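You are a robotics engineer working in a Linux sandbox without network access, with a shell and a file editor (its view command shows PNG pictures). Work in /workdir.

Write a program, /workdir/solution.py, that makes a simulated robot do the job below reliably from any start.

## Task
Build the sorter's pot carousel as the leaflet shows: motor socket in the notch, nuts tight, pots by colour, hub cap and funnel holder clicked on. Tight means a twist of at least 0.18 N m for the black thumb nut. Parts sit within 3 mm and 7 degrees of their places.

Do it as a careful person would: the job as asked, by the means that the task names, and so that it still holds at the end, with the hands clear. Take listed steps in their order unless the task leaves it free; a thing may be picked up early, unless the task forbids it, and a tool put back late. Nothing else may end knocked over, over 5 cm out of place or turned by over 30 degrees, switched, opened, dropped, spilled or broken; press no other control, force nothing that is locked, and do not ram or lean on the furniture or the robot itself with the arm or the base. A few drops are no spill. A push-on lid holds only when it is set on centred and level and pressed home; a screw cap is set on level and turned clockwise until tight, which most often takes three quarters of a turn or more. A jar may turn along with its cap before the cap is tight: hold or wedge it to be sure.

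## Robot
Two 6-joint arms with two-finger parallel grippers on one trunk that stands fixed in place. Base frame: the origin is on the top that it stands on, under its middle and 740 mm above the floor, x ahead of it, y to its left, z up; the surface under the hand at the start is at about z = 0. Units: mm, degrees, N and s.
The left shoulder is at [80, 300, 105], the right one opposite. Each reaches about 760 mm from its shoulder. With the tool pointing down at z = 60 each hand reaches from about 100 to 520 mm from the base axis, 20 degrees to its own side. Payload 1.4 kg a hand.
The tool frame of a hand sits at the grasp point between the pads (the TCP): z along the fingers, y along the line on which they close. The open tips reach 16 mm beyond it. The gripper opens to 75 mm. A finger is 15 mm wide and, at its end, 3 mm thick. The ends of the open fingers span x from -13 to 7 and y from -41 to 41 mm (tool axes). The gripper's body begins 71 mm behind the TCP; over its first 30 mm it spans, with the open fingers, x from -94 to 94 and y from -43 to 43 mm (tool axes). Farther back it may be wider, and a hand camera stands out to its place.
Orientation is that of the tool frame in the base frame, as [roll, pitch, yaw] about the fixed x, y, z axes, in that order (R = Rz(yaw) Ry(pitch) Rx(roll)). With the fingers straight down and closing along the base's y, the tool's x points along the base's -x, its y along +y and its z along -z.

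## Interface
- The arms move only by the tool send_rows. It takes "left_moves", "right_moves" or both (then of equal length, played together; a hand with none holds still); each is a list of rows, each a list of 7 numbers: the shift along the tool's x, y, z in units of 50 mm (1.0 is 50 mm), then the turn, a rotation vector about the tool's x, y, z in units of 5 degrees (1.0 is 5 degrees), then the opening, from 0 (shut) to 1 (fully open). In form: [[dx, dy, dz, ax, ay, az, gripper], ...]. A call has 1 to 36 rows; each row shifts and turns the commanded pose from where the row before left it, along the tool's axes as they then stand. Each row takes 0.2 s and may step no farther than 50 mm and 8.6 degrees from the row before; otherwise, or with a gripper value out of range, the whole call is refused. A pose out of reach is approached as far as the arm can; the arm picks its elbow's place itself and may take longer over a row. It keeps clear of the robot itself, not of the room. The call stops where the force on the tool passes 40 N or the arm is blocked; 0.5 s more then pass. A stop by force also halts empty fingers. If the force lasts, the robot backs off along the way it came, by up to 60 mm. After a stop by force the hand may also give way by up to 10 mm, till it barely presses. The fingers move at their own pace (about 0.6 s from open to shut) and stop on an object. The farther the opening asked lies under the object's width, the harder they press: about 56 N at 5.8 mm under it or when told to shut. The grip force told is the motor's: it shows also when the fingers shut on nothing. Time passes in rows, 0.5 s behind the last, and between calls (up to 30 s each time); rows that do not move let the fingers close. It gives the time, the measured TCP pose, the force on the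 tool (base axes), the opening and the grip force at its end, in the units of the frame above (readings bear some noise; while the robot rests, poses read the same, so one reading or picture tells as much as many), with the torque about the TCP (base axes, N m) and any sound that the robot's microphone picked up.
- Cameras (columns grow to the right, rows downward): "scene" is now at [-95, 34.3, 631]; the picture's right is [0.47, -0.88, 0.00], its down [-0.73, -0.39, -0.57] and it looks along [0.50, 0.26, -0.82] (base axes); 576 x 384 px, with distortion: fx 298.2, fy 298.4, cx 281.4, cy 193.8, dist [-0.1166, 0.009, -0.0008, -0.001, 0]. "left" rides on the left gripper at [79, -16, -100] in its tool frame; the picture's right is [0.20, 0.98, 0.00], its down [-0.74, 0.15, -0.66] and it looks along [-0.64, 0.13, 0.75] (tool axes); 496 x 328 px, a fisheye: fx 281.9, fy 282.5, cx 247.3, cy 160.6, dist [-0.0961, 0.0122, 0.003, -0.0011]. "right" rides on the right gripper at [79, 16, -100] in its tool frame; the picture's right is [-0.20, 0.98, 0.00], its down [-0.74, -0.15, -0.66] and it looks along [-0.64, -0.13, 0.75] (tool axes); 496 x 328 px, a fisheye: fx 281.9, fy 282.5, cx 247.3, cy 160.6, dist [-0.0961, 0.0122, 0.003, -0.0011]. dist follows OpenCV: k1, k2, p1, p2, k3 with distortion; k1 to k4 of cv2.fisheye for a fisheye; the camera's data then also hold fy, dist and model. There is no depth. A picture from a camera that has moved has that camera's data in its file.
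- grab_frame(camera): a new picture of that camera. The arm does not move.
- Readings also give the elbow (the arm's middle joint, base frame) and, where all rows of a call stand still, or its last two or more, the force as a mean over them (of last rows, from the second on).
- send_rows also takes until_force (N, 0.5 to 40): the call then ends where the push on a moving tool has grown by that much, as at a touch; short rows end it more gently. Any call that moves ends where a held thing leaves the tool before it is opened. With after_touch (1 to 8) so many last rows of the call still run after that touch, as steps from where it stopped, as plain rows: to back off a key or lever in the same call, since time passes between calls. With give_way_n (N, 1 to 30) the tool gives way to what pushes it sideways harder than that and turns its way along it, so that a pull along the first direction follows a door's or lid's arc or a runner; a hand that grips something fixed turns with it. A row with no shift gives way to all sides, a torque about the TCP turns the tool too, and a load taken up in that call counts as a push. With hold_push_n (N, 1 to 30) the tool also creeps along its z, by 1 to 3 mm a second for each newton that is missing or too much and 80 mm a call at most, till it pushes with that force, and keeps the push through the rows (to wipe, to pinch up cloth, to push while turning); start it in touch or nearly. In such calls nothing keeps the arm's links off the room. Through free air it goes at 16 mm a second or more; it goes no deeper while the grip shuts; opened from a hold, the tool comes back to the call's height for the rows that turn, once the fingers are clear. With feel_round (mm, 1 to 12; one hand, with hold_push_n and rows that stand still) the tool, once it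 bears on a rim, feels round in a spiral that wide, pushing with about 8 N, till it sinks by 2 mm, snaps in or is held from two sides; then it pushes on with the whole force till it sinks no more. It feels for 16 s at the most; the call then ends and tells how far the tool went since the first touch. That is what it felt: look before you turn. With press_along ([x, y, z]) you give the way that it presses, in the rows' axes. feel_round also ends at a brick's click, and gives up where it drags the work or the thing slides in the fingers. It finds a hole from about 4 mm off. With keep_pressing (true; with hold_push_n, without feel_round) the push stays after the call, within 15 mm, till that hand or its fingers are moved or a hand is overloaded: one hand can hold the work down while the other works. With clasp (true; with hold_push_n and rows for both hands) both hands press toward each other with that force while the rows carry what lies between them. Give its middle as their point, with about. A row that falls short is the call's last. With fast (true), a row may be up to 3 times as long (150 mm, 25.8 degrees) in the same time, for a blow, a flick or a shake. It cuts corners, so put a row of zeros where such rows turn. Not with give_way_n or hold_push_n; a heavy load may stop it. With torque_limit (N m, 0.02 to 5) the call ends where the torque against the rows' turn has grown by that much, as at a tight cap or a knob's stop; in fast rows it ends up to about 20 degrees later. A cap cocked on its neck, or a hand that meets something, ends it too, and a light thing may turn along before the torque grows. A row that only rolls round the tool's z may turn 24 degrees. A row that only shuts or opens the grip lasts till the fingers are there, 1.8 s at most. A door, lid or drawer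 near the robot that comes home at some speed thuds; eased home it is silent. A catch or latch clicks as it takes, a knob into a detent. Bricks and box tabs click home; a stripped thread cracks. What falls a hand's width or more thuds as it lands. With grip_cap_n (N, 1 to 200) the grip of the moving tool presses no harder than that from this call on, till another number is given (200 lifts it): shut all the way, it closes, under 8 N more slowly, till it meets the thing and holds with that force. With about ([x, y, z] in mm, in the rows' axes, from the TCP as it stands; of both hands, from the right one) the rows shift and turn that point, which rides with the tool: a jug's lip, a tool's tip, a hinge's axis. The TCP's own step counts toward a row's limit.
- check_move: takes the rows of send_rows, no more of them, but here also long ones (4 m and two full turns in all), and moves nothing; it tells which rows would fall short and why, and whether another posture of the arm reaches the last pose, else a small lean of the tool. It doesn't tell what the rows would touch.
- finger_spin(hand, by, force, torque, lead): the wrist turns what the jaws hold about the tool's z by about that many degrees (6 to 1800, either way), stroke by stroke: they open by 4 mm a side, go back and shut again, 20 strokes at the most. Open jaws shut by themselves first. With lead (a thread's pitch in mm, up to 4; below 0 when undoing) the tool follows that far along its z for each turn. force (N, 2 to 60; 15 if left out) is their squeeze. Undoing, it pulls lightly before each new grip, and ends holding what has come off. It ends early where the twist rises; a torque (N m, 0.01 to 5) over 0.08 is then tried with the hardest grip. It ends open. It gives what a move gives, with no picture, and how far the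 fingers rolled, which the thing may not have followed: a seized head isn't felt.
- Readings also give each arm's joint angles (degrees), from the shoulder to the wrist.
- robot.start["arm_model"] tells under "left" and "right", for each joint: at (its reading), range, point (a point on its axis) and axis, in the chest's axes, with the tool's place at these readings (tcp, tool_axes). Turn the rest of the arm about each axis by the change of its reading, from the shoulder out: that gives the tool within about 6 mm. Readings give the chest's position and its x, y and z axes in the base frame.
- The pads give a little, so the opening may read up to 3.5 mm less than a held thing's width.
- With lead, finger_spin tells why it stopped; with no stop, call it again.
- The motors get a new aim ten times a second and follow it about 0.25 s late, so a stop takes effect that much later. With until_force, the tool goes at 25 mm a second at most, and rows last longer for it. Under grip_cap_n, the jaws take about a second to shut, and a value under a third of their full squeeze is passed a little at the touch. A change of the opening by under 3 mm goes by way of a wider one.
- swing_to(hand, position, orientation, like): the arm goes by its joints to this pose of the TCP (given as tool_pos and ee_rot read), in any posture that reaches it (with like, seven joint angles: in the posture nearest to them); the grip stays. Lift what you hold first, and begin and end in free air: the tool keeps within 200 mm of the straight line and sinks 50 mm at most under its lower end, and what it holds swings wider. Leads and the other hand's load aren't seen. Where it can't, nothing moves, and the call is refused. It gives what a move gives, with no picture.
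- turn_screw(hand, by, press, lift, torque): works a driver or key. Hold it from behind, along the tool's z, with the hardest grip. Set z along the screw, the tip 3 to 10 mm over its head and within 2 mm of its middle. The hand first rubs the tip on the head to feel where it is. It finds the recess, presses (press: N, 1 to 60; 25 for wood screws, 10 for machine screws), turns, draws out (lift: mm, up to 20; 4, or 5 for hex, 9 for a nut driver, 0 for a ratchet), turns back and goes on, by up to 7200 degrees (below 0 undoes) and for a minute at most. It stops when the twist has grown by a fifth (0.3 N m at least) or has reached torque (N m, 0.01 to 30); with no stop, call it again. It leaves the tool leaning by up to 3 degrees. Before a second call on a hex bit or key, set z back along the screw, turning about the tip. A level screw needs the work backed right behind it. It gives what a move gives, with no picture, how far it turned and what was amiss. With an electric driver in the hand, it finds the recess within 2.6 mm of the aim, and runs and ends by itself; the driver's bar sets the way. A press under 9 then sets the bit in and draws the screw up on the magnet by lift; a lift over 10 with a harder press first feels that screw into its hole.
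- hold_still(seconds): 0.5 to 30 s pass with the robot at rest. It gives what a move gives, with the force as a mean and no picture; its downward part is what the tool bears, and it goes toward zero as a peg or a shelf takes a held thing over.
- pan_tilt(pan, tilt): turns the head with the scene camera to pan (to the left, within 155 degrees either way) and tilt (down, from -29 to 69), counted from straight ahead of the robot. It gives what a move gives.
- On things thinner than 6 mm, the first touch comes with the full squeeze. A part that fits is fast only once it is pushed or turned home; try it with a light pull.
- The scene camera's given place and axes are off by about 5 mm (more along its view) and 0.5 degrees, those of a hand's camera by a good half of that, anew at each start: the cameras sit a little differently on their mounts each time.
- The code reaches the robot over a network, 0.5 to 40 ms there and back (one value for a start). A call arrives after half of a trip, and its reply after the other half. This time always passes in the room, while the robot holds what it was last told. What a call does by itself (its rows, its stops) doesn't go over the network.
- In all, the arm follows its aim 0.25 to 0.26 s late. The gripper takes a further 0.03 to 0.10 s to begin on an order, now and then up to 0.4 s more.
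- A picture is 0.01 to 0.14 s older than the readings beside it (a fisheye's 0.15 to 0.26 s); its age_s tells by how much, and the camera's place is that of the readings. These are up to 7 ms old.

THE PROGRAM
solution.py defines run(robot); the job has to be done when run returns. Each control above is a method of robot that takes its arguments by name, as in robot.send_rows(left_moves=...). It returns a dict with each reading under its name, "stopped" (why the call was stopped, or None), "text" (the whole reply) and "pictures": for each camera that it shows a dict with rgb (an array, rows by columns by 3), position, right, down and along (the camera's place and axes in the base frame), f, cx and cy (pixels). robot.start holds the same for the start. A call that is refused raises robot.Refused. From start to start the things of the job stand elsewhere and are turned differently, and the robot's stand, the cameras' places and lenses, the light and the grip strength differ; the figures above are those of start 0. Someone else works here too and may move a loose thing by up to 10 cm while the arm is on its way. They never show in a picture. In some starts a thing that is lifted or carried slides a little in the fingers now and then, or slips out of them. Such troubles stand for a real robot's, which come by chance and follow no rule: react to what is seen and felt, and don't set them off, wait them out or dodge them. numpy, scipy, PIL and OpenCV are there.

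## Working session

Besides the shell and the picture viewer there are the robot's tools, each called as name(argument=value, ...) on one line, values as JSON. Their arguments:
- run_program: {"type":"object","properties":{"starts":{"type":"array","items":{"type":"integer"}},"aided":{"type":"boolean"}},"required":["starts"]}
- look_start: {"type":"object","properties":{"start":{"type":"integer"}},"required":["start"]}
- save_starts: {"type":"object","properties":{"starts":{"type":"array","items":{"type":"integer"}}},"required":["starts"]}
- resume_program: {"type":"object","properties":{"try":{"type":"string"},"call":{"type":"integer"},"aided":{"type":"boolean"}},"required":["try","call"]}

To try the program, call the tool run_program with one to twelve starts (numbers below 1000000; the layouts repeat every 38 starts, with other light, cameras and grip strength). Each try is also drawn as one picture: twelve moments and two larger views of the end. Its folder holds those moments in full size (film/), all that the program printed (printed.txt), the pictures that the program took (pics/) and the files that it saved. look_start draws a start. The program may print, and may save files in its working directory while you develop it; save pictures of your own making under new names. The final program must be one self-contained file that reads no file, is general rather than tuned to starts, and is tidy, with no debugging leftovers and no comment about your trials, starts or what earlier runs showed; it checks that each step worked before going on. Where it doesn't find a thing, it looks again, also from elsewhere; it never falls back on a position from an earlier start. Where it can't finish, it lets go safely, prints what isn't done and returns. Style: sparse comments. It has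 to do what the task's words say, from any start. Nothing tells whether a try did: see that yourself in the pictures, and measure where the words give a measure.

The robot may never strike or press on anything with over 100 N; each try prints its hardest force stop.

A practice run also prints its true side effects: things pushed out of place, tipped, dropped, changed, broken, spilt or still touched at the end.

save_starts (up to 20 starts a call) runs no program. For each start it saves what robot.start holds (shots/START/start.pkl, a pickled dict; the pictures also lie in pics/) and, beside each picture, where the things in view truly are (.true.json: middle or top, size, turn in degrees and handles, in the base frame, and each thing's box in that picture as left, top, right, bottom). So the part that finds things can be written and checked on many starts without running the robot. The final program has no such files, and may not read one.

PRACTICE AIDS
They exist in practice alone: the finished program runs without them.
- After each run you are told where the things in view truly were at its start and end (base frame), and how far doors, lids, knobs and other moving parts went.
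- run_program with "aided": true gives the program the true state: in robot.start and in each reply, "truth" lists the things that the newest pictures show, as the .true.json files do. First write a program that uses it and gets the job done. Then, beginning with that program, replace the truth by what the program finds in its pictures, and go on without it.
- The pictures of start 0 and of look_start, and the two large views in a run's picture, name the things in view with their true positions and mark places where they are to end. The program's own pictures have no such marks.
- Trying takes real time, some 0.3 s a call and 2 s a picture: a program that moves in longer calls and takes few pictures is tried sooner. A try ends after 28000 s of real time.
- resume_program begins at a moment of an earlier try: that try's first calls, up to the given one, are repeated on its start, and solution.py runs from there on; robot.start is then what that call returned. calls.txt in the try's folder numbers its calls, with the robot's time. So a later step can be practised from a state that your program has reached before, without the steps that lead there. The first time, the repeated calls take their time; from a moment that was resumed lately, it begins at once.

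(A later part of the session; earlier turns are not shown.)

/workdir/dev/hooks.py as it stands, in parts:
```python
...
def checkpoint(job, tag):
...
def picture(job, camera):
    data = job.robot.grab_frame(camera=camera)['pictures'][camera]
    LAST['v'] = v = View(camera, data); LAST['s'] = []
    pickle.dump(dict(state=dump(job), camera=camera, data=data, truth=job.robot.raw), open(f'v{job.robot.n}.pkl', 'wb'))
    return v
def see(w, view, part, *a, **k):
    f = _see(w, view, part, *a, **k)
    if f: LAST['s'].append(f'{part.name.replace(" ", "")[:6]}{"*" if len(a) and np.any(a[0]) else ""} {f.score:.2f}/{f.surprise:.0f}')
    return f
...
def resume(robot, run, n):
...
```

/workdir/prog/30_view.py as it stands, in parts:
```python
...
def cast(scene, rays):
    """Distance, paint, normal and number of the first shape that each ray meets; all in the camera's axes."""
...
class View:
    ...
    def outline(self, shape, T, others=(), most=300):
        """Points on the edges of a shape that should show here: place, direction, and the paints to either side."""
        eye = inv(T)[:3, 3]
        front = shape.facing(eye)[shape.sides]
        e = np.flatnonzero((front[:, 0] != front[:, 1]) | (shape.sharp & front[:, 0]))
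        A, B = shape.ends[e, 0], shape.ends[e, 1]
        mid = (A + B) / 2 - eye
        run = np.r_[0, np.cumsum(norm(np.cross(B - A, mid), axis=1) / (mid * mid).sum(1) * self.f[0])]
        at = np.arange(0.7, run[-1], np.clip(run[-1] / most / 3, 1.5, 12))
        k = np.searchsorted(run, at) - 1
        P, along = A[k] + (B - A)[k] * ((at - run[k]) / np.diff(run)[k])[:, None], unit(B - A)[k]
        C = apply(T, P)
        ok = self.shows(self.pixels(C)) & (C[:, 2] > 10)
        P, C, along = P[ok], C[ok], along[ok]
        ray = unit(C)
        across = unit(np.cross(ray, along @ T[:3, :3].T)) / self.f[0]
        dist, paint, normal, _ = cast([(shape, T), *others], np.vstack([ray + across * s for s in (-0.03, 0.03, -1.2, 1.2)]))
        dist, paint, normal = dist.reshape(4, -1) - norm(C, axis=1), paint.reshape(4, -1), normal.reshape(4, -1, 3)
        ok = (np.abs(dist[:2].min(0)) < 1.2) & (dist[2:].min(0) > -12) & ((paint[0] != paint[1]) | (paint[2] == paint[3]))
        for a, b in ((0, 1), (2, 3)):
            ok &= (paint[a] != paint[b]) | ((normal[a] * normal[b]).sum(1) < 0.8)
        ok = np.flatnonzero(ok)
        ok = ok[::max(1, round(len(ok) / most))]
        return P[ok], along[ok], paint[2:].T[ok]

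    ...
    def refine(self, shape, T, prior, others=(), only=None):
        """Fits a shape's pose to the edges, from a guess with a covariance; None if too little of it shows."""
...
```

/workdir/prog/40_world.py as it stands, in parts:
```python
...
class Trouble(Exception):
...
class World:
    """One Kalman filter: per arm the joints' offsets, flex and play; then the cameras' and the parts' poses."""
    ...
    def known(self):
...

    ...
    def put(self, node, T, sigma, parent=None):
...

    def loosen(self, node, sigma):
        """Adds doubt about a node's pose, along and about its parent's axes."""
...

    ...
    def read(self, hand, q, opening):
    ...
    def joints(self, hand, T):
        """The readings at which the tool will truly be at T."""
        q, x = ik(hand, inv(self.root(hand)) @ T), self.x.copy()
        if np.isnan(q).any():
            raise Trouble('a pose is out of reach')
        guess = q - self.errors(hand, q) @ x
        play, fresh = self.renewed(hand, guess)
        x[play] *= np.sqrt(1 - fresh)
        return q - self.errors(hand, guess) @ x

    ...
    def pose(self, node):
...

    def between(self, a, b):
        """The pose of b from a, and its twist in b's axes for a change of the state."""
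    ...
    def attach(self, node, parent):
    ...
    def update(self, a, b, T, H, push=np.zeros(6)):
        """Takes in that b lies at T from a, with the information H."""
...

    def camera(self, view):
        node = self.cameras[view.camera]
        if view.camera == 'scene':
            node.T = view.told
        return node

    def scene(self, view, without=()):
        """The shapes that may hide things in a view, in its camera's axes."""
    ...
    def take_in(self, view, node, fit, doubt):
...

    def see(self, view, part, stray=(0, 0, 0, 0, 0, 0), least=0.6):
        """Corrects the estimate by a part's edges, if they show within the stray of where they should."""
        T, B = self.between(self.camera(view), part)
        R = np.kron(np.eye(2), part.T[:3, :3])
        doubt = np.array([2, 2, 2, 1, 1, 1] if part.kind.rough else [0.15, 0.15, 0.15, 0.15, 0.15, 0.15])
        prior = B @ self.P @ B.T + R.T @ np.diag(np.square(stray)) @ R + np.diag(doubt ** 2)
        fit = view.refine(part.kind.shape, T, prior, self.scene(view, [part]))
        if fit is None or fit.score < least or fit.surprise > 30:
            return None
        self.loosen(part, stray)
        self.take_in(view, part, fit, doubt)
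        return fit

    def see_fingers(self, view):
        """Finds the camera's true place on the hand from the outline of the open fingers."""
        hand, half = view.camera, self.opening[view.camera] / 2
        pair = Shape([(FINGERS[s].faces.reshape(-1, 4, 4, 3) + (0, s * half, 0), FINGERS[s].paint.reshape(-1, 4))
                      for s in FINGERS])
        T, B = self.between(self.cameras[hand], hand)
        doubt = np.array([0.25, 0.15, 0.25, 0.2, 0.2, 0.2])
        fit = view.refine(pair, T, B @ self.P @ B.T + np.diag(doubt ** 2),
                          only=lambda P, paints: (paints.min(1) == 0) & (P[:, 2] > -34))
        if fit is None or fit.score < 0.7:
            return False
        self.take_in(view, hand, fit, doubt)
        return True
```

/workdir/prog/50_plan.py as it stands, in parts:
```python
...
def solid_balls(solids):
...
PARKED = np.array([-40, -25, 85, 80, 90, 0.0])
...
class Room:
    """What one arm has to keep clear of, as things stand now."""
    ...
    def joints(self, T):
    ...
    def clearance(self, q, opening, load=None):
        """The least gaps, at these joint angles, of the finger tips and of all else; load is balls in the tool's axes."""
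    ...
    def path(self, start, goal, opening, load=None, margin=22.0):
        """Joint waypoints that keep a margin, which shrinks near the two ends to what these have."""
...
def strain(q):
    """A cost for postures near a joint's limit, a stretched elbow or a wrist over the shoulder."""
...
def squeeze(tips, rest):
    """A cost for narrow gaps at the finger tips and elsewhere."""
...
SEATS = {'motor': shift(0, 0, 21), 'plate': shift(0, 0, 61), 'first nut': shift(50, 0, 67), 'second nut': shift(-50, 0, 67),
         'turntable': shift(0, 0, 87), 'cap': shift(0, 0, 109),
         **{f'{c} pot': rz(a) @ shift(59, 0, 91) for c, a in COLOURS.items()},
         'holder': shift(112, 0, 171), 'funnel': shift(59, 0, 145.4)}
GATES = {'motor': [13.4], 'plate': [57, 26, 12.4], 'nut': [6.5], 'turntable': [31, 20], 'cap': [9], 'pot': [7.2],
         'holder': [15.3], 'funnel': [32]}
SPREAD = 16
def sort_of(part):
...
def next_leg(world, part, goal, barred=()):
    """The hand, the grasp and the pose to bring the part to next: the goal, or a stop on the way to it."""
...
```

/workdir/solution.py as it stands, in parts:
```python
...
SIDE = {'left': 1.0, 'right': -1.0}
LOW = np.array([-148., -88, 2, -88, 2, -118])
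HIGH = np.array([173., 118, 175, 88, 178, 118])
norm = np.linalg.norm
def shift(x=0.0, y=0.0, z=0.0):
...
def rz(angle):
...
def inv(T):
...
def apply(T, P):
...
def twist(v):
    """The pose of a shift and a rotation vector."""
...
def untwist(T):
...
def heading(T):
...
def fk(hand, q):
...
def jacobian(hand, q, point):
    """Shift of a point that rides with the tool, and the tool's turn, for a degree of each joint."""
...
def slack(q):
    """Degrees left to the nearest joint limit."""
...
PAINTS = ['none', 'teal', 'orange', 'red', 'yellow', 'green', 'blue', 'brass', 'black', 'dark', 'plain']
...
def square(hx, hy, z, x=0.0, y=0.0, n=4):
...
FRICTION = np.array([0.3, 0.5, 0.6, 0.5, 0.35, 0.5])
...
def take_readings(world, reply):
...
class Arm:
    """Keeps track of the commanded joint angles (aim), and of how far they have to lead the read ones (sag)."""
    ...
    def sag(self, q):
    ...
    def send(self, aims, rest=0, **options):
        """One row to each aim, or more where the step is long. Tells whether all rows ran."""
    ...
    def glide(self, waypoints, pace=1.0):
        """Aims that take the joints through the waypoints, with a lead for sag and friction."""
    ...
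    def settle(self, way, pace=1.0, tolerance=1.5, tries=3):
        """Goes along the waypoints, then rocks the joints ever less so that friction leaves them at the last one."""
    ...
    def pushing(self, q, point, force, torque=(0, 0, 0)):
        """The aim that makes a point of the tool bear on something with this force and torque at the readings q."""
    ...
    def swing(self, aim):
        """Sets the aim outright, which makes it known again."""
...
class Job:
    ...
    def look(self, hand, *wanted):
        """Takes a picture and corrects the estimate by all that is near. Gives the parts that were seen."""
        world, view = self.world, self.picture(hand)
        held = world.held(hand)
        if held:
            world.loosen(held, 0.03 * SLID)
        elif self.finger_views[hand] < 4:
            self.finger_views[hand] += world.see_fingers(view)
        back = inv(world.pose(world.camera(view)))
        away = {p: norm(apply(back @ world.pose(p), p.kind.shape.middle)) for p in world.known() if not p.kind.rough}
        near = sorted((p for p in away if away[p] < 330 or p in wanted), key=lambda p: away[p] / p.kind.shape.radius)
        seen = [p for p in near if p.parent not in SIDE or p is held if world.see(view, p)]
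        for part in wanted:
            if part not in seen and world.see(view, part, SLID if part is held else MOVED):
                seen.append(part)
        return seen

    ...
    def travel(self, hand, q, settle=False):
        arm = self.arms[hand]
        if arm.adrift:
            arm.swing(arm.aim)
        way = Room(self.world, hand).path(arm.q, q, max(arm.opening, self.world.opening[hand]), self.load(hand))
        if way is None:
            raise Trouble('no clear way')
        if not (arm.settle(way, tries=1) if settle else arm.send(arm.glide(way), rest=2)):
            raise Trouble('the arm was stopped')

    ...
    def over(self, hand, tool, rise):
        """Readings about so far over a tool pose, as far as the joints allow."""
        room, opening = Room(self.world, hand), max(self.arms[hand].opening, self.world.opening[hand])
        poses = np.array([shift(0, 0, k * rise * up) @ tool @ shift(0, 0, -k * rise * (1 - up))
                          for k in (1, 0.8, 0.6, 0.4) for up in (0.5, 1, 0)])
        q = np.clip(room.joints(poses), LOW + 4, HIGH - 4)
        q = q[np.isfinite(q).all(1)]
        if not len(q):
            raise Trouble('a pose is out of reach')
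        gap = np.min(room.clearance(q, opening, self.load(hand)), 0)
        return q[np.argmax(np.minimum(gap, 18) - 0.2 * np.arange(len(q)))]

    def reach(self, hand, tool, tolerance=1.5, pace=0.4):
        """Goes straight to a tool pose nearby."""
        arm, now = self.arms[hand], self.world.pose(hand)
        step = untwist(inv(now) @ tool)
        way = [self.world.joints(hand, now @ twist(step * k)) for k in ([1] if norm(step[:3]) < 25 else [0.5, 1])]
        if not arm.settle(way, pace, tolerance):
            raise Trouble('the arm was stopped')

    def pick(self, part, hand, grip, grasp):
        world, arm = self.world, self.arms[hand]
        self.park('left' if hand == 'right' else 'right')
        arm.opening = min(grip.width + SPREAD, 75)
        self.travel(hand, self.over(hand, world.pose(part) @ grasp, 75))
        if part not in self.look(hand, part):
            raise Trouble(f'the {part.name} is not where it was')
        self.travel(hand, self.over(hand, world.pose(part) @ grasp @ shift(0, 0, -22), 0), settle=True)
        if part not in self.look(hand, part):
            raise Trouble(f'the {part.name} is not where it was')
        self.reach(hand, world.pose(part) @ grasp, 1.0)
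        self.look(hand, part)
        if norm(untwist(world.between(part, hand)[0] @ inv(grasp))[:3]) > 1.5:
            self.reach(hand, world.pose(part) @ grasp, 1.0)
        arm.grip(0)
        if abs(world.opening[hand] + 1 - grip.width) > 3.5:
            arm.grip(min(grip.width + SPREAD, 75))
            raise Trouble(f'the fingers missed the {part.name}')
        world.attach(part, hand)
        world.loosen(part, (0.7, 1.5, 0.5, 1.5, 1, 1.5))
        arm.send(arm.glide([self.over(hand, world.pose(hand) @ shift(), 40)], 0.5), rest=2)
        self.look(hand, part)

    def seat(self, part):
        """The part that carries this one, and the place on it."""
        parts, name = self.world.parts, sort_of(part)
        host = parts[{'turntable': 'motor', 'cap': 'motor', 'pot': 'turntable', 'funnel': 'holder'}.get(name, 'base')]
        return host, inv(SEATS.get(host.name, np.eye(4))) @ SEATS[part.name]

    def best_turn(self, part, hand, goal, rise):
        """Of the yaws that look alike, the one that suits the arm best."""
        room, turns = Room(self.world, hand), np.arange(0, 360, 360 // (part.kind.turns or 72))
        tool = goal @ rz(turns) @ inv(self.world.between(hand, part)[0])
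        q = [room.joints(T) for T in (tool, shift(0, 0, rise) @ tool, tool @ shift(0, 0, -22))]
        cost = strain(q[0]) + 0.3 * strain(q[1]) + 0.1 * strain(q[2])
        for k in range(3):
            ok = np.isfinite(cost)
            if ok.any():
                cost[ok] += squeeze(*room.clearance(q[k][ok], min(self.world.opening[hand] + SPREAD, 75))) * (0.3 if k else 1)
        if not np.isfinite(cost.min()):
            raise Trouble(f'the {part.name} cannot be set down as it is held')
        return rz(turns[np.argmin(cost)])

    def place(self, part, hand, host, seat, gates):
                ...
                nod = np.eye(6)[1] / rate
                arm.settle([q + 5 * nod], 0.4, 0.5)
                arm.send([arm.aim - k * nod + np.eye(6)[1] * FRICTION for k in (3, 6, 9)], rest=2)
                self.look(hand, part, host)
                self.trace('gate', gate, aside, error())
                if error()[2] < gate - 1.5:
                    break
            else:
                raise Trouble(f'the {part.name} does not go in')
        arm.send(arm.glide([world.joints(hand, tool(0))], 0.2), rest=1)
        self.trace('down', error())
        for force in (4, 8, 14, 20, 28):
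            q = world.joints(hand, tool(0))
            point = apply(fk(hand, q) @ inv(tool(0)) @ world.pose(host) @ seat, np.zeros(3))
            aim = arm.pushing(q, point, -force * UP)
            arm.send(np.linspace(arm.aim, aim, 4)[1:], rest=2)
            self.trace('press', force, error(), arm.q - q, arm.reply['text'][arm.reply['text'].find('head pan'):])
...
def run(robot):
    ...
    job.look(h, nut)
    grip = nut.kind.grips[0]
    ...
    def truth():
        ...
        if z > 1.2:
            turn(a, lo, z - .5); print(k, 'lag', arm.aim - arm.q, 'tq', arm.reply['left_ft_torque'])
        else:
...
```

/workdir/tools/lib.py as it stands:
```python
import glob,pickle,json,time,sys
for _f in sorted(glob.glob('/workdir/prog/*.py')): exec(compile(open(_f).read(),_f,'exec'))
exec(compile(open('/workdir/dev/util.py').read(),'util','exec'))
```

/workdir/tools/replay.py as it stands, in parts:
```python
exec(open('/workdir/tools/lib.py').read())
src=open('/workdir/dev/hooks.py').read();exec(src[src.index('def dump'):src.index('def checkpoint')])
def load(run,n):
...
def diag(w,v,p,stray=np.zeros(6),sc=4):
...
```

```bash
cd /workdir && head -50 runs/014_start33/printed.txt | cut -c1-200
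```

```text
  look 191 l base 0.75/1, plate 0.87/5, motor 0.76/2, second 0.68/1, yellow 0.88/3, bluepo 0.89/1 
az0 0.39399343501839273
[-150. -140. -130. -120. -110. -100.  -90.  -80.  -70.  -60.  -50.  -40.  -30.  -20.  -10.    0.   10.   20.   30.   40.   50.   60.   70.   80.] [ 4.93  4.91  5.27  5.41  5.36  5.31  5.25  5.2   5.14
0 lag [ 1.63  0.01  0.2  -0.01 -1.21  0.77] tq [-0.34, 0.17, 0.09]
{'name': 'black thumb nut', 'centre': [299.0, 226.0, 80.0], 'size': [26.0, 26.0, 14.0], 'yaw': 73.0, 'tilt': 0, 'foot_top_z': [73.0, 87.0]}
1 lag [ 1.87 -0.53  0.14 -1.63 -4.84  0.78] tq [0.08, 0.03, 0.18]
{'name': 'black thumb nut', 'centre': [310.0, 227.0, 80.0], 'size': [26.0, 26.0, 14.0], 'yaw': 19.0, 'tilt': 0, 'foot_top_z': [73.0, 87.0]}
2 lag [ 2.11 -0.53  0.42 -0.96 -3.46  0.99] tq [-0.05, 0.05, 0.12]
{'name': 'black thumb nut', 'centre': [310.0, 226.0, 80.0], 'size': [26.0, 26.0, 14.0], 'yaw': -81.0, 'tilt': 0, 'foot_top_z': [73.0, 87.0]}
3 lag [ 2.06 -0.73  0.67 -0.71 -2.93  1.18] tq [-0.25, 0.36, 0.14]
{'name': 'black thumb nut', 'centre': [310.0, 225.0, 79.0], 'size': [26.0, 26.0, 14.0], 'yaw': -178.0, 'tilt': 0, 'foot_top_z': [72.0, 86.0]}
4 lag [ 2.   -0.89  0.96 -1.06 -3.16  0.89] tq [-0.33, 0.1, 0.09]
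{'name': 'black thumb nut', 'centre': [310.0, 225.0, 79.0], 'size': [26.0, 26.0, 14.0], 'yaw': 83.0, 'tilt': 0, 'foot_top_z': [72.0, 86.0]}
5 lag [ 1.93 -0.74  0.92 -1.14 -3.11  0.88] tq [-0.2, 0.13, 0.11]
{'name': 'black thumb nut', 'centre': [310.0, 224.0, 79.0], 'size': [26.0, 26.0, 14.0], 'yaw': -15.0, 'tilt': 0, 'foot_top_z': [72.0, 86.0]}
6 lag [ 2.04 -0.9   1.13 -1.17 -2.81  0.78] tq [-0.12, 0.02, 0.13]
{'name': 'black thumb nut', 'centre': [310.0, 224.0, 79.0], 'size': [26.0, 26.0, 14.0], 'yaw': -115.0, 'tilt': 0, 'foot_top_z': [72.0, 86.0]}
7 lag [ 1.88 -0.92  0.93 -0.85 -2.84  1.19] tq [-0.37, 0.25, 0.06]
{'name': 'black thumb nut', 'centre': [310.0, 224.0, 78.0], 'size': [26.0, 26.0, 14.0], 'yaw': 146.0, 'tilt': 0, 'foot_top_z': [71.0, 85.0]}
8 lag [ 1.8  -0.9   1.15 -1.25 -3.16  0.89] tq [-0.05, 0.12, 0.13]
{'name': 'black thumb nut', 'centre': [310.0, 224.0, 78.0], 'size': [26.0, 26.0, 14.0], 'yaw': 50.0, 'tilt': 0, 'foot_top_z': [71.0, 85.0]}
9 lag [ 1.98 -1.09  1.36 -1.05 -2.34  1.19] tq [-0.29, 0.52, 0.1]
{'name': 'black thumb nut', 'centre': [310.0, 223.0, 78.0], 'size': [26.0, 26.0, 14.0], 'yaw': -53.0, 'tilt': 0, 'foot_top_z': [71.0, 85.0]}
10 lag [ 1.91 -1.32  1.52 -1.26 -2.46  0.79] tq [-0.22, 0.2, 0.08]
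{'name': 'black thumb nut', 'centre': [310.0, 223.0, 77.0], 'size': [26.0, 26.0, 14.0], 'yaw': -153.0, 'tilt': 0, 'foot_top_z': [70.0, 84.0]}
11 lag [ 1.71 -1.36  1.77 -1.26 -2.36  1.1 ] tq [-0.25, 0.23, 0.07]
{'name': 'black thumb nut', 'centre': [310.0, 222.0, 77.0], 'size': [26.0, 26.0, 14.0], 'yaw': 107.0, 'tilt': 0, 'foot_top_z': [70.0, 84.0]}
12 lag [ 2.   -1.48  1.9  -1.52 -2.05  0.99] tq [-0.2, 0.06, 0.08]
{'name': 'black thumb nut', 'centre': [310.0, 222.0, 77.0], 'size': [26.0, 26.0, 14.0], 'yaw': 8.0, 'tilt': 0, 'foot_top_z': [70.0, 84.0]}
13 lag [ 1.53 -1.53  2.01 -1.45 -2.31  0.88] tq [-0.33, 0.35, 0.13]
{'name': 'black thumb nut', 'centre': [310.0, 221.0, 77.0], 'size': [26.0, 26.0, 14.0], 'yaw': -94.0, 'tilt': 0, 'foot_top_z': [70.0, 84.0]}
14 lag [ 1.68 -1.53  2.08 -1.28 -1.84  0.98] tq [-0.26, 0.28, 0.02]
{'name': 'black thumb nut', 'centre': [309.0, 221.0, 76.0], 'size': [26.0, 26.0, 14.0], 'yaw': 166.0, 'tilt': 0, 'foot_top_z': [69.0, 83.0]}
15 lag [ 1.77 -1.68  2.22 -1.59 -1.94  0.88] tq [-0.22, 0.25, 0.11]
{'name': 'black thumb nut', 'centre': [309.0, 221.0, 76.0], 'size': [26.0, 26.0, 14.0], 'yaw': 67.0, 'tilt': 0, 'foot_top_z': [69.0, 83.0]}
16 lag [ 1.6  -1.64  2.2  -1.64 -2.15  0.99] tq [-0.24, 0.35, 0.08]
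{'name': 'black thumb nut', 'centre': [309.0, 221.0, 76.0], 'size': [26.0, 26.0, 14.0], 'yaw': -31.0, 'tilt': 0, 'foot_top_z': [69.0, 83.0]}
17 lag [ 1.54 -1.72  2.38 -1.78 -2.11  0.48] tq [-0.21, 0.11, 0.1]
{'name': 'black thumb nut', 'centre': [309.0, 220.0, 76.0], 'size': [26.0, 26.0, 14.0], 'yaw': -128.0, 'tilt': 0, 'foot_top_z': [68.0, 83.0]}
18 34 lag [ 0.21 -0.9   1.85 -0.56  0.12 -1.17] tq [-0.08, 0.07, 0.1]
18 28 lag [ 0.47 -0.01  1.65 -0.51  0.1  -0.57] tq [-0.04, -0.38, 0.09]
18 22 lag [ 0.6  -0.04  1.7  -0.55  0.39 -0.01] tq [-0.1, -0.14, 0.06]
18 16 lag [ 0.71 -0.09  1.73 -0.76  0.38  0.19] tq [-0.08, -0.08, 0.1]
18 10 lag [ 0.76 -0.23  1.87 -1.09  0.19  0.05] tq [-0.09, 0.04, 0.05]
18 4 lag [ 0.81 -0.25  1.57 -0.89 -0.24 -0.04] tq [-0.31, -0.04, 0.07]
18 -1 lag [ 0.9   0.02  1.63 -1.05 -0.5   0.21] tq [-0.14, 0.02, 0.04]
18 -7 lag [ 1.08 -0.13  1.58 -1.1  -0.53  0.09] tq [-0.2, -0.07, 0.08]
18 -13 lag [ 1.17 -0.3   1.62 -1.21 -0.73  0.29] tq [-0.24, -0.06, 0.08]
18 -19 lag [ 1.3  -0.51  1.49 -1.11 -0.74  0.51] tq [-0.23, 0.03, 0.07]
18 -25 lag [ 1.3  -0.42  1.56 -1.18 -0.91  0.54] tq [-0.21, -0.07, 0.06]
```

```bash
cd /workdir && python3 tools/replay.py 13 11,20,25,38 motor
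```

```text
motor score 0.67 surprise 5.1 n 322 [-0.07 -1.15  1.94 -0.08  0.36  0.04] {'dark/plain': (46, np.float64(0.63)), 'none/brass': (27, np.float64(0.72)), 'none/plain': (91, np.float64(0.82)), 'brass/brass': (50, np.float64(0.61)), 'dark/dark': (6, np.float64(0.32)), 'brass/plain': (55, np.float64(0.69)), 'none/dark': (12, np.float64(0.25)), 'plain/plain': (35, np.float64(0.8))}
motor score 0.67 surprise 1.0 n 260 [ 0.06  0.13  0.11  0.09 -0.11 -0.11] {'dark/plain': (51, np.float64(0.8)), 'none/brass': (17, np.float64(0.77)), 'none/plain': (12, np.float64(0.29)), 'brass/brass': (50, np.float64(0.8)), 'dark/dark': (7, np.float64(0.42)), 'brass/plain': (31, np.float64(0.48)), 'brass/dark': (19, np.float64(0.42)), 'plain/plain': (58, np.float64(0.82)), 'teal/plain': (9, np.float64(0.82)), 'teal/dark': (6, np.float64(0.43))}
motor score 0.58 surprise 0.6 n 263 [-0.03  0.1   0.23 -0.03  0.03 -0.05] {'dark/plain': (46, np.float64(0.53)), 'none/brass': (16, np.float64(0.99)), 'brass/brass': (49, np.float64(0.84)), 'none/plain': (12, np.float64(0.38)), 'dark/dark': (7, np.float64(0.44)), 'brass/plain': (32, np.float64(0.49)), 'brass/dark': (27, np.float64(0.37)), 'plain/plain': (63, np.float64(0.63)), 'teal/plain': (8, np.float64(0.44)), 'teal/dark': (6, np.float64(0.74))}
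motor score 0.71 surprise 1.7 n 244 [-0.62  0.21  0.45  0.2   0.15 -0.36] {'dark/plain': (26, np.float64(0.92)), 'none/brass': (14, np.float64(0.82)), 'brass/brass': (50, np.float64(0.9)), 'none/plain': (12, np.float64(0.7)), 'dark/dark': (7, np.float64(0.56)), 'brass/plain': (67, np.float64(0.7)), 'plain/plain': (37, np.float64(0.76)), 'teal/plain': (20, np.float64(0.25)), 'teal/dark': (11, np.float64(0.66))}
```

View /workdir/view/a.png

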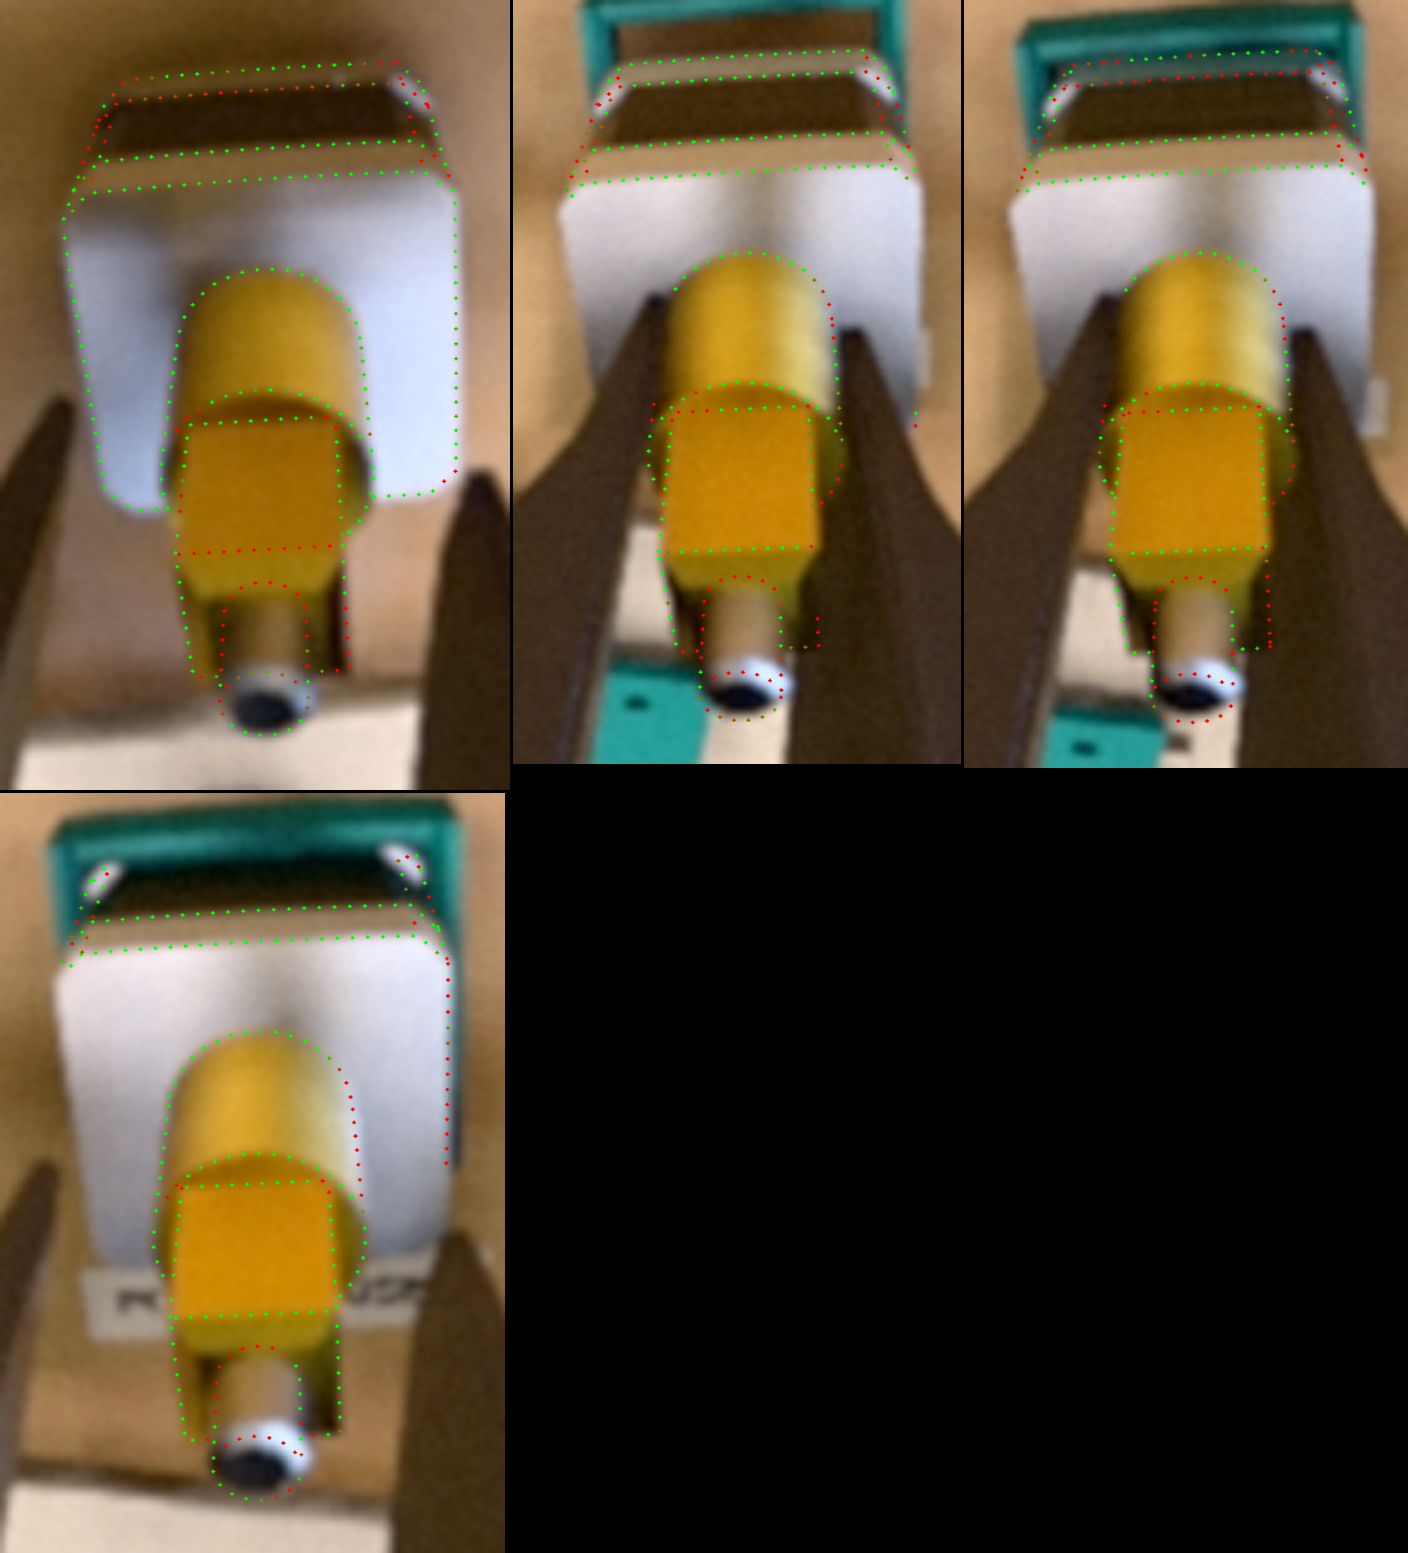

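```bash
cd /workdir && python3 - <<'E'
import re
def sub(f,a,b):
    s=open(f).read(); assert s.count(a)==1,(f,a,s.count(a)); open(f,'w').write(s.replace(a,b))
sub('prog/30_view.py','''        dist, paint, normal, _ = cast([(shape, T), *others], np.vstack([ray + across * s for s in (-0.03, 0.03, -1.2, 1.2)]))
        dist, paint, normal = dist.reshape(4, -1) - norm(C, axis=1), paint.reshape(4, -1), normal.reshape(4, -1, 3)
''','''        hits = cast([(shape, T), *others], np.vstack([ray + across * s for s in (-0.03, 0.03, -1.2, 1.2)]))
        dist, paint, normal, which = (a.reshape(4, len(P), *a.shape[1:]) for a in hits)
        dist = dist - norm(C, axis=1)
''')
sub('prog/30_view.py','''            ok &= (paint[a] != paint[b]) | ((normal[a] * normal[b]).sum(1) < 0.8)
''','''            apart = (which[a] != which[b]) & (paint[a] == PAINTS.index('plain'))
            ok &= (paint[a] != paint[b]) | apart | ((normal[a] * normal[b]).sum(1) < 0.8)
''')
sub('prog/40_world.py',open('prog/40_world.py').read().split('    def see(self')[1].split('    def see_fingers')[0],''', view, part, stray=None):
        """Corrects the estimate by a part's edges, if they show where they should or within a stray of that."""
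        T, B = self.between(self.camera(view), part)
        R, others = np.kron(np.eye(2), part.T[:3, :3]), self.scene(view, [part])
        doubt = np.array([2, 2, 2, 1, 1, 1] if part.kind.rough else [0.15] * 6)
        prior = B @ self.P @ B.T + np.diag(doubt ** 2)
        fit = view.refine(part.kind.shape, T, prior, others)
        score = fit.score if fit and fit.surprise < 30 else 0.0
        if stray is not None and score < 0.8:
            wide = view.refine(part.kind.shape, T, prior + R.T @ np.diag(np.square(stray)) @ R, others)
            if wide and wide.surprise < 30 and wide.score > max(score + 0.08, 0.58):
                fit, score = wide, wide.score
                self.loosen(part, stray)
        if score < (0.6 if stray is None else 0.5):
            return None
        self.take_in(view, part, fit, doubt)
        return fit

''')
sub('prog/40_world.py','''    def camera(self, view):''','''    def centre(self, part, hand, point):
        """Takes in that the shut fingers have brought a point of the part, and its axis, into their middle."""
        T = self.between(hand, part)[0]
        n = T[1, :3]
        J = np.array([np.r_[n, np.radians(np.cross(point, n))] / 0.3, np.r_[0, 0, 0, np.cross((0, 0, 1), n)] / 1.5])
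        off = np.array([apply(T, point)[1] / 0.3, np.degrees(n[2]) / 1.5])
        self.update(hand, part, T, J.T @ J, -J.T @ off)

    def camera(self, view):''')
E
cat > prog/70_job.py <<'E'


# ---------------------------------------------------------------- picking and placing

UP = np.array([0, 0, 1.0])
SLID, MOVED = np.array([4, 1, 4, 3, 8, 3.0]), np.array([6, 6, 0.5, 0.3, 0.3, 8])
SEARCH = [(0, 0)] * 3 + [(r * np.cos(a), r * np.sin(a)) for r, n in ((0.8, 5), (1.6, 7)) for a in np.arange(n) * 2 * np.pi / n + r]
STEP = 7.5


class Job:
    def __init__(self, robot):
        self.robot, self.world = robot, World()
        take_readings(self.world, robot.start)
        self.arms = {hand: Arm(robot, self.world, hand) for hand in SIDE}
        self.finger_views = dict.fromkeys(SIDE, 0)

    def picture(self, camera):
        return View(camera, self.robot.grab_frame(camera=camera)['pictures'][camera])

    def look(self, hand, *wanted):
        """Takes a picture and corrects the estimate by all that is near. Gives the parts that were seen."""
        world, view = self.world, self.picture(hand)
        held = world.held(hand)
        if held:
            world.loosen(held, 0.03 * SLID)
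        elif self.finger_views[hand] < 4:
            self.finger_views[hand] += world.see_fingers(view)
        back = inv(world.pose(world.camera(view)))
        away = {p: norm(apply(back @ world.pose(p), p.kind.shape.middle)) for p in world.known() if not p.kind.rough}
        near = sorted((p for p in away if away[p] < 330 or p in wanted), key=lambda p: away[p] / p.kind.shape.radius)
        strays = {p: SLID if p is held else MOVED for p in wanted}
        return [p for p in near if p.parent not in SIDE or p is held if world.see(view, p, strays.get(p))]

    def load(self, hand):
        part = self.world.held(hand)
        if part:
            balls = solid_balls(part.kind.solids)
            return np.c_[apply(self.world.between(hand, part)[0], balls[:, :3]), balls[:, 3]]

    def travel(self, hand, q, settle=False):
        arm = self.arms[hand]
        if arm.adrift:
            arm.swing(arm.aim)
        way = Room(self.world, hand).path(arm.q, q, max(arm.opening, self.world.opening[hand]), self.load(hand))
        if way is None:
            raise Trouble('no clear way')
        if not (arm.settle(way, tries=1) if settle else arm.send(arm.glide(way), rest=2)):
            raise Trouble('the arm was stopped')

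    def park(self, hand):
        if np.abs(self.arms[hand].q - PARKED).max() > 5:
            self.travel(hand, PARKED)

    def over(self, hand, tool, rise):
        """Readings about so far over a tool pose, as far as the joints allow."""
        room, opening = Room(self.world, hand), max(self.arms[hand].opening, self.world.opening[hand])
        poses = np.array([shift(0, 0, k * rise * up) @ tool @ shift(0, 0, -k * rise * (1 - up))
                          for k in (1, 0.8, 0.6, 0.4) for up in (0.5, 1, 0)])
        q = np.clip(room.joints(poses), LOW + 4, HIGH - 4)
        q = q[np.isfinite(q).all(1)]
        if not len(q):
            raise Trouble('a pose is out of reach')
        gap = np.min(room.clearance(q, opening, self.load(hand)), 0)
        return q[np.argmax(np.minimum(gap, 18) - 0.2 * np.arange(len(q)))]

    def reach(self, hand, tool, tolerance=1.5, pace=0.4):
        """Goes straight to a tool pose nearby."""
        arm, now = self.arms[hand], self.world.pose(hand)
        step = untwist(inv(now) @ tool)
        way = [self.world.joints(hand, now @ twist(step * k)) for k in ([1] if norm(step[:3]) < 25 else [0.5, 1])]
        if not arm.settle(way, pace, tolerance):
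            raise Trouble('the arm was stopped')

    def approach(self, part, hand, grasp, opening):
        """Brings the open fingers round a part, with a look at each stage."""
        world, arm = self.world, self.arms[hand]
        self.park('left' if hand == 'right' else 'right')
        arm.opening = opening
        self.travel(hand, self.over(hand, world.pose(part) @ grasp, 75))
        if part not in self.look(hand, part):
            raise Trouble(f'the {part.name} is not where it was')
        self.travel(hand, self.over(hand, world.pose(part) @ grasp @ shift(0, 0, -22), 0), settle=True)
        if part not in self.look(hand, part):
            raise Trouble(f'the {part.name} is not where it was')
        self.reach(hand, world.pose(part) @ grasp, 1.0)
        self.look(hand, part)
        if norm(untwist(world.between(part, hand)[0] @ inv(grasp))[:3]) > 1.5:
            self.reach(hand, world.pose(part) @ grasp, 1.0)

    def pick(self, part, hand, grip, grasp):
        world, arm = self.world, self.arms[hand]
        self.approach(part, hand, grasp, min(grip.width + SPREAD, 75))
        arm.grip(0)
        self.trace('gripped', world.opening[hand], grip.width)
        if abs(world.opening[hand] + 1 - grip.width) > 3.5:
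            arm.grip(min(grip.width + SPREAD, 75))
            raise Trouble(f'the fingers missed the {part.name}')
        world.attach(part, hand)
        world.loosen(part, (0.7, 1.5, 0.5, 1.5, 1, 1.5))
        world.centre(part, hand, grip.point)
        arm.send(arm.glide([self.over(hand, world.pose(hand), 40)], 0.5), rest=2)
        self.look(hand, part)

    def seat(self, part):
        """The part that carries this one, and the place on it."""
        parts, name = self.world.parts, sort_of(part)
        host = parts[{'turntable': 'motor', 'cap': 'motor', 'pot': 'turntable', 'funnel': 'holder'}.get(name, 'base')]
        return host, inv(SEATS.get(host.name, np.eye(4))) @ SEATS[part.name]

    def best_turn(self, part, hand, goal, rise):
        """Of the yaws that look alike, the one that suits the arm best."""
        room, turns = Room(self.world, hand), np.arange(0, 360, 360 // (part.kind.turns or 72))
        tool = goal @ rz(turns) @ inv(self.world.between(hand, part)[0])
        q = [room.joints(T) for T in (tool, shift(0, 0, rise) @ tool, tool @ shift(0, 0, -22))]
        cost = strain(q[0]) + 0.3 * strain(q[1]) + 0.1 * strain(q[2])
        for k in range(3):
            ok = np.isfinite(cost)
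            if ok.any():
                cost[ok] += squeeze(*room.clearance(q[k][ok], min(self.world.opening[hand] + SPREAD, 75))) * (0.3 if k else 1)
        if not np.isfinite(cost.min()):
            raise Trouble(f'the {part.name} cannot be set down as it is held')
        if sort_of(part) == 'nut':
            cost = cost + 0.2 * sum(np.minimum(np.roll(cost, k), 4) for k in range(1, 13))
        return rz(turns[np.argmin(cost)])

    def place(self, part, hand, host, seat, gates):
        world, arm = self.world, self.arms[hand]
        seat = seat @ self.best_turn(part, hand, world.pose(host) @ seat, gates[0] + 6)

        def tool(height, aside=(0, 0)):
            return world.pose(host) @ seat @ shift(*aside, height) @ inv(world.between(hand, part)[0])

        def error():
            return untwist(inv(seat) @ world.between(host, part)[0])

        self.travel(hand, self.over(hand, tool(gates[0]), 45))
        self.look(hand, part, host)
        self.travel(hand, self.over(hand, tool(gates[0] + 14), 0), settle=True)
        self.look(hand, part, host)
        for gate in gates:
            for aside in SEARCH:
                q = world.joints(hand, tool(gate, aside))
                nod = np.eye(6)[1] / jacobian(hand, q, fk(hand, q)[:3, 3])[2, 1]
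                arm.settle([q + 5 * nod], 0.4, 0.5)
                arm.send([arm.aim - k * nod + np.eye(6)[1] * FRICTION for k in (3, 6, 9)], rest=2)
                self.look(hand, part, host)
                self.trace('gate', gate, aside, error())
                if error()[2] < gate - 1.5 or sort_of(part) == 'nut' and norm(error()[:2]) < 1.0 and error()[2] < gate + 0.3:
                    break
            else:
                raise Trouble(f'the {part.name} does not go in')
        if sort_of(part) == 'nut':
            return seat
        arm.send(arm.glide([world.joints(hand, tool(0))], 0.2), rest=1)
        self.trace('down', error())
        for force in (6, 12, 18, 24, 30, 36) if part.name in ('cap', 'holder') else (5,):
            q = world.joints(hand, tool(0))
            point = apply(fk(hand, q) @ inv(tool(0)) @ world.pose(host) @ seat, np.zeros(3))
            arm.send(np.linspace(arm.aim, arm.pushing(q, point, -force * UP), 4)[1:], rest=2)
            self.trace('press', force, error(), arm.q - q)
            if 'click' in arm.reply['text']:
                break
        arm.send(np.linspace(arm.aim, arm.pushing(q, point, -2 * UP), 4)[1:], rest=2)
        self.look(hand, part, host)
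        self.trace('end', error())
        return seat

    def back_off(self, hand):
        world, arm = self.world, self.arms[hand]
        arm.opening = min(world.opening[hand] + SPREAD, 75) if arm.opening == 0 else arm.opening
        arm.send([arm.q + arm.sag(arm.q)], rest=4)
        arm.send(arm.glide([self.over(hand, world.pose(hand) @ shift(0, 0, -22), 0)], 0.4), rest=2)

    def release(self, part, hand, host, T):
        self.world.put(part, T, (0.6, 0.6, 0.2, 0.3, 0.3, 1.0), host)
        self.back_off(hand)
        seen = part in self.look(hand, part)
        self.trace('released', seen, untwist(inv(T) @ self.world.between(host, part)[0]))
        return seen

    def free_turns(self, nut, hand, tool):
        """Which of these tool poses round a nut, given from its seat, are clear at both ends of its thread."""
        room, free = Room(self.world, hand, [nut]), np.ones(len(tool), bool)
        for height in (0, 6):
            q = room.joints(self.world.pose(self.world.parts['base']) @ SEATS[nut.name] @ shift(0, 0, height) @ tool)
            free &= np.isfinite(strain(q)) & (slack(q) > 5) & (np.abs(q[:, 4] - 90) < 55)
            for opening in (25, 37):
                if free.any():
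                    tips, rest = room.clearance(q[free], opening)
                    free[free] = (tips > 1.5) & (rest > 5)
        return free

    def stroke(self, nut, hand):
        """The tool poses, from a nut's seat, of the longest clockwise stroke that a hand can make; and its worth."""
        best = (-np.inf, None)
        for lean in (0, 6, -6, 12, -12, 18, 24, 30, 36):
            tool = nut.kind.grips[0].pose(np.arange(360, 0, -STEP), lean)
            free = np.tile(self.free_turns(nut, hand, tool), 2)
            runs = [np.argmin(np.r_[free[k:k + 19], False]) for k in range(len(tool))]
            k = int(np.argmax(runs))
            worth = runs[k] * STEP / (1 + abs(lean) / 25)
            if runs[k] > 3 and worth > best[0]:
                best = worth, np.roll(tool, -k, 0)[:runs[k]]
        return best

    def sweep(self, hand, poses, **options):
        """Goes through tool poses that lie a step apart."""
        arm, way = self.arms[hand], np.array([self.world.joints(hand, T) for T in poses])
        lead = 0.8 * FRICTION * np.clip(np.diff([arm.q, *way], axis=0) / 0.2, -1, 1)
        return arm.send([q + arm.sag(q) + d for q, d in zip(way, lead)], rest=1, **options)

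    def start_nut(self, nut, hand):
        """Gives a nut that is held on its stud the first turn, and lets go."""
        world, base = self.world, self.world.parts['base']
        now = inv(SEATS[nut.name]) @ world.between(base, nut)[0]
        tool = rz(heading(now) - STEP * np.arange(1, 13)) @ inv(world.between(hand, nut)[0])
        count = np.argmin(np.r_[self.free_turns(nut, hand, tool), False])
        if count:
            self.sweep(hand, world.pose(base) @ SEATS[nut.name] @ shift(0, 0, now[2, 3] - 2) @ tool[:count])
        self.look(hand, nut, base)
        self.trace('started', count, untwist(inv(SEATS[nut.name]) @ world.between(base, nut)[0]))
        return self.release(nut, hand, base, SEATS[nut.name] @ shift(0, 0, 5.5))

    def tighten(self, nut, hand):
        world, base, seat = self.world, self.world.parts['base'], SEATS[nut.name]
        plans = {h: self.stroke(nut, h) for h in SIDE}
        hand = max(SIDE, key=lambda h: plans[h][0] * (1.5 if h == hand else 1))
        arm, tool = self.arms[hand], plans[hand][1]
        if tool is None:
            raise Trouble(f'no hand can turn the {nut.name}')
        self.trace('stroke', hand, len(tool) * STEP, plans[hand][0])
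        self.approach(nut, hand, tool[0], 37)
        turned = stops = 0
        for k in range(150):
            height = (inv(seat) @ world.between(base, nut)[0])[2, 3]
            poses = world.pose(base) @ seat @ shift(0, 0, max(height, 0)) @ tool
            arm.grip(0)
            if abs(world.opening[hand] - 24.5) > 3.5:
                raise Trouble(f'the fingers missed the {nut.name}')
            through = self.sweep(hand, shift(0, 0, -0.5) @ poses[1:], torque_limit=0.25)
            at = int(np.argmin(norm(poses[:, :3, :3] - world.pose(hand)[:3, :3], axis=(1, 2))))
            turned, stops = turned + at * STEP, 0 if through else stops + 1
            self.trace('turn', k, at, turned, height, world.opening[hand], arm.aim - arm.q, arm.reply[hand + '_ft_torque'])
            arm.grip(37)
            world.put(nut, seat @ shift(0, 0, max(height - at * STEP / 360, 0)), (0.1, 0.1, 0.3, 0.1, 0.1, 0.1), base)
            world.loosen(base, (0.7, 0.7, 0.02, 0.02, 0.02, 0.7))
            if stops >= 2:
                break
            self.sweep(hand, poses[:at + 1][::-1])
            if k % 2 == 0 or stops:
                self.look(hand, nut, base)
                self.sweep(hand, [world.pose(base) @ seat @ shift(0, 0, max(height, 0)) @ tool[0]])
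        self.back_off(hand)
        self.look(hand, nut, base)
        self.trace('tight', untwist(inv(seat) @ world.between(base, nut)[0]))

    def fit(self, part):
        world = self.world
        host, seat = self.seat(part)
        hand, grip, grasp, stop, cost = next_leg(world, part, world.pose(host) @ seat)
        self.trace('leg', part.name, hand, cost, stop is not None)
        self.pick(part, hand, grip, grasp)
        if stop is not None:
            T = self.place(part, hand, None, stop, [4])
            self.release(part, hand, None, T)
            return self.fit(part)
        seat = self.place(part, hand, host, seat, GATES[sort_of(part)])
        if sort_of(part) == 'nut':
            self.start_nut(part, hand)
            checkpoint(self, 'tighten')
            self.tighten(part, hand)
        else:
            self.release(part, hand, host, self.seat(part)[1])
        part.done = True
E
sed -i "s/'turntable': \[31, 20\]/'turntable': [20]/" prog/50_plan.py
python3 - <<'E'
s=open('/workdir/dev/hooks.py').read()
s=s.replace('''{"*" if len(a) and np.any(a[0]) else ""} ''','''{"*" if w.P[part.at, part.at].trace() > 3 else ""} ''')
open('/workdir/dev/hooks.py','w').write(s)
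E
cat > dev/e4.py <<'E'
def run(robot):
    job = resume(robot, RUN, CALL); w = job.world
    for name in SEATS:
        if w.parts[name].done: continue
        checkpoint(job, name)
        try: job.fit(w.parts[name])
        except Trouble as e: print('TROUBLE', e); break
        except Exception: traceback.print_exc(); break
    checkpoint(job, 'end')
E
cat > go <<'E'
#!/bin/bash
# ./go RUN CALL [NAME] : dev build that resumes
cd /workdir; ./mk hooks ${3:-e4}; echo "RUN, CALL = $1, $2" >> solution.py
E
chmod +x go; ./go 13 80
```

```text
1596 solution.py
```

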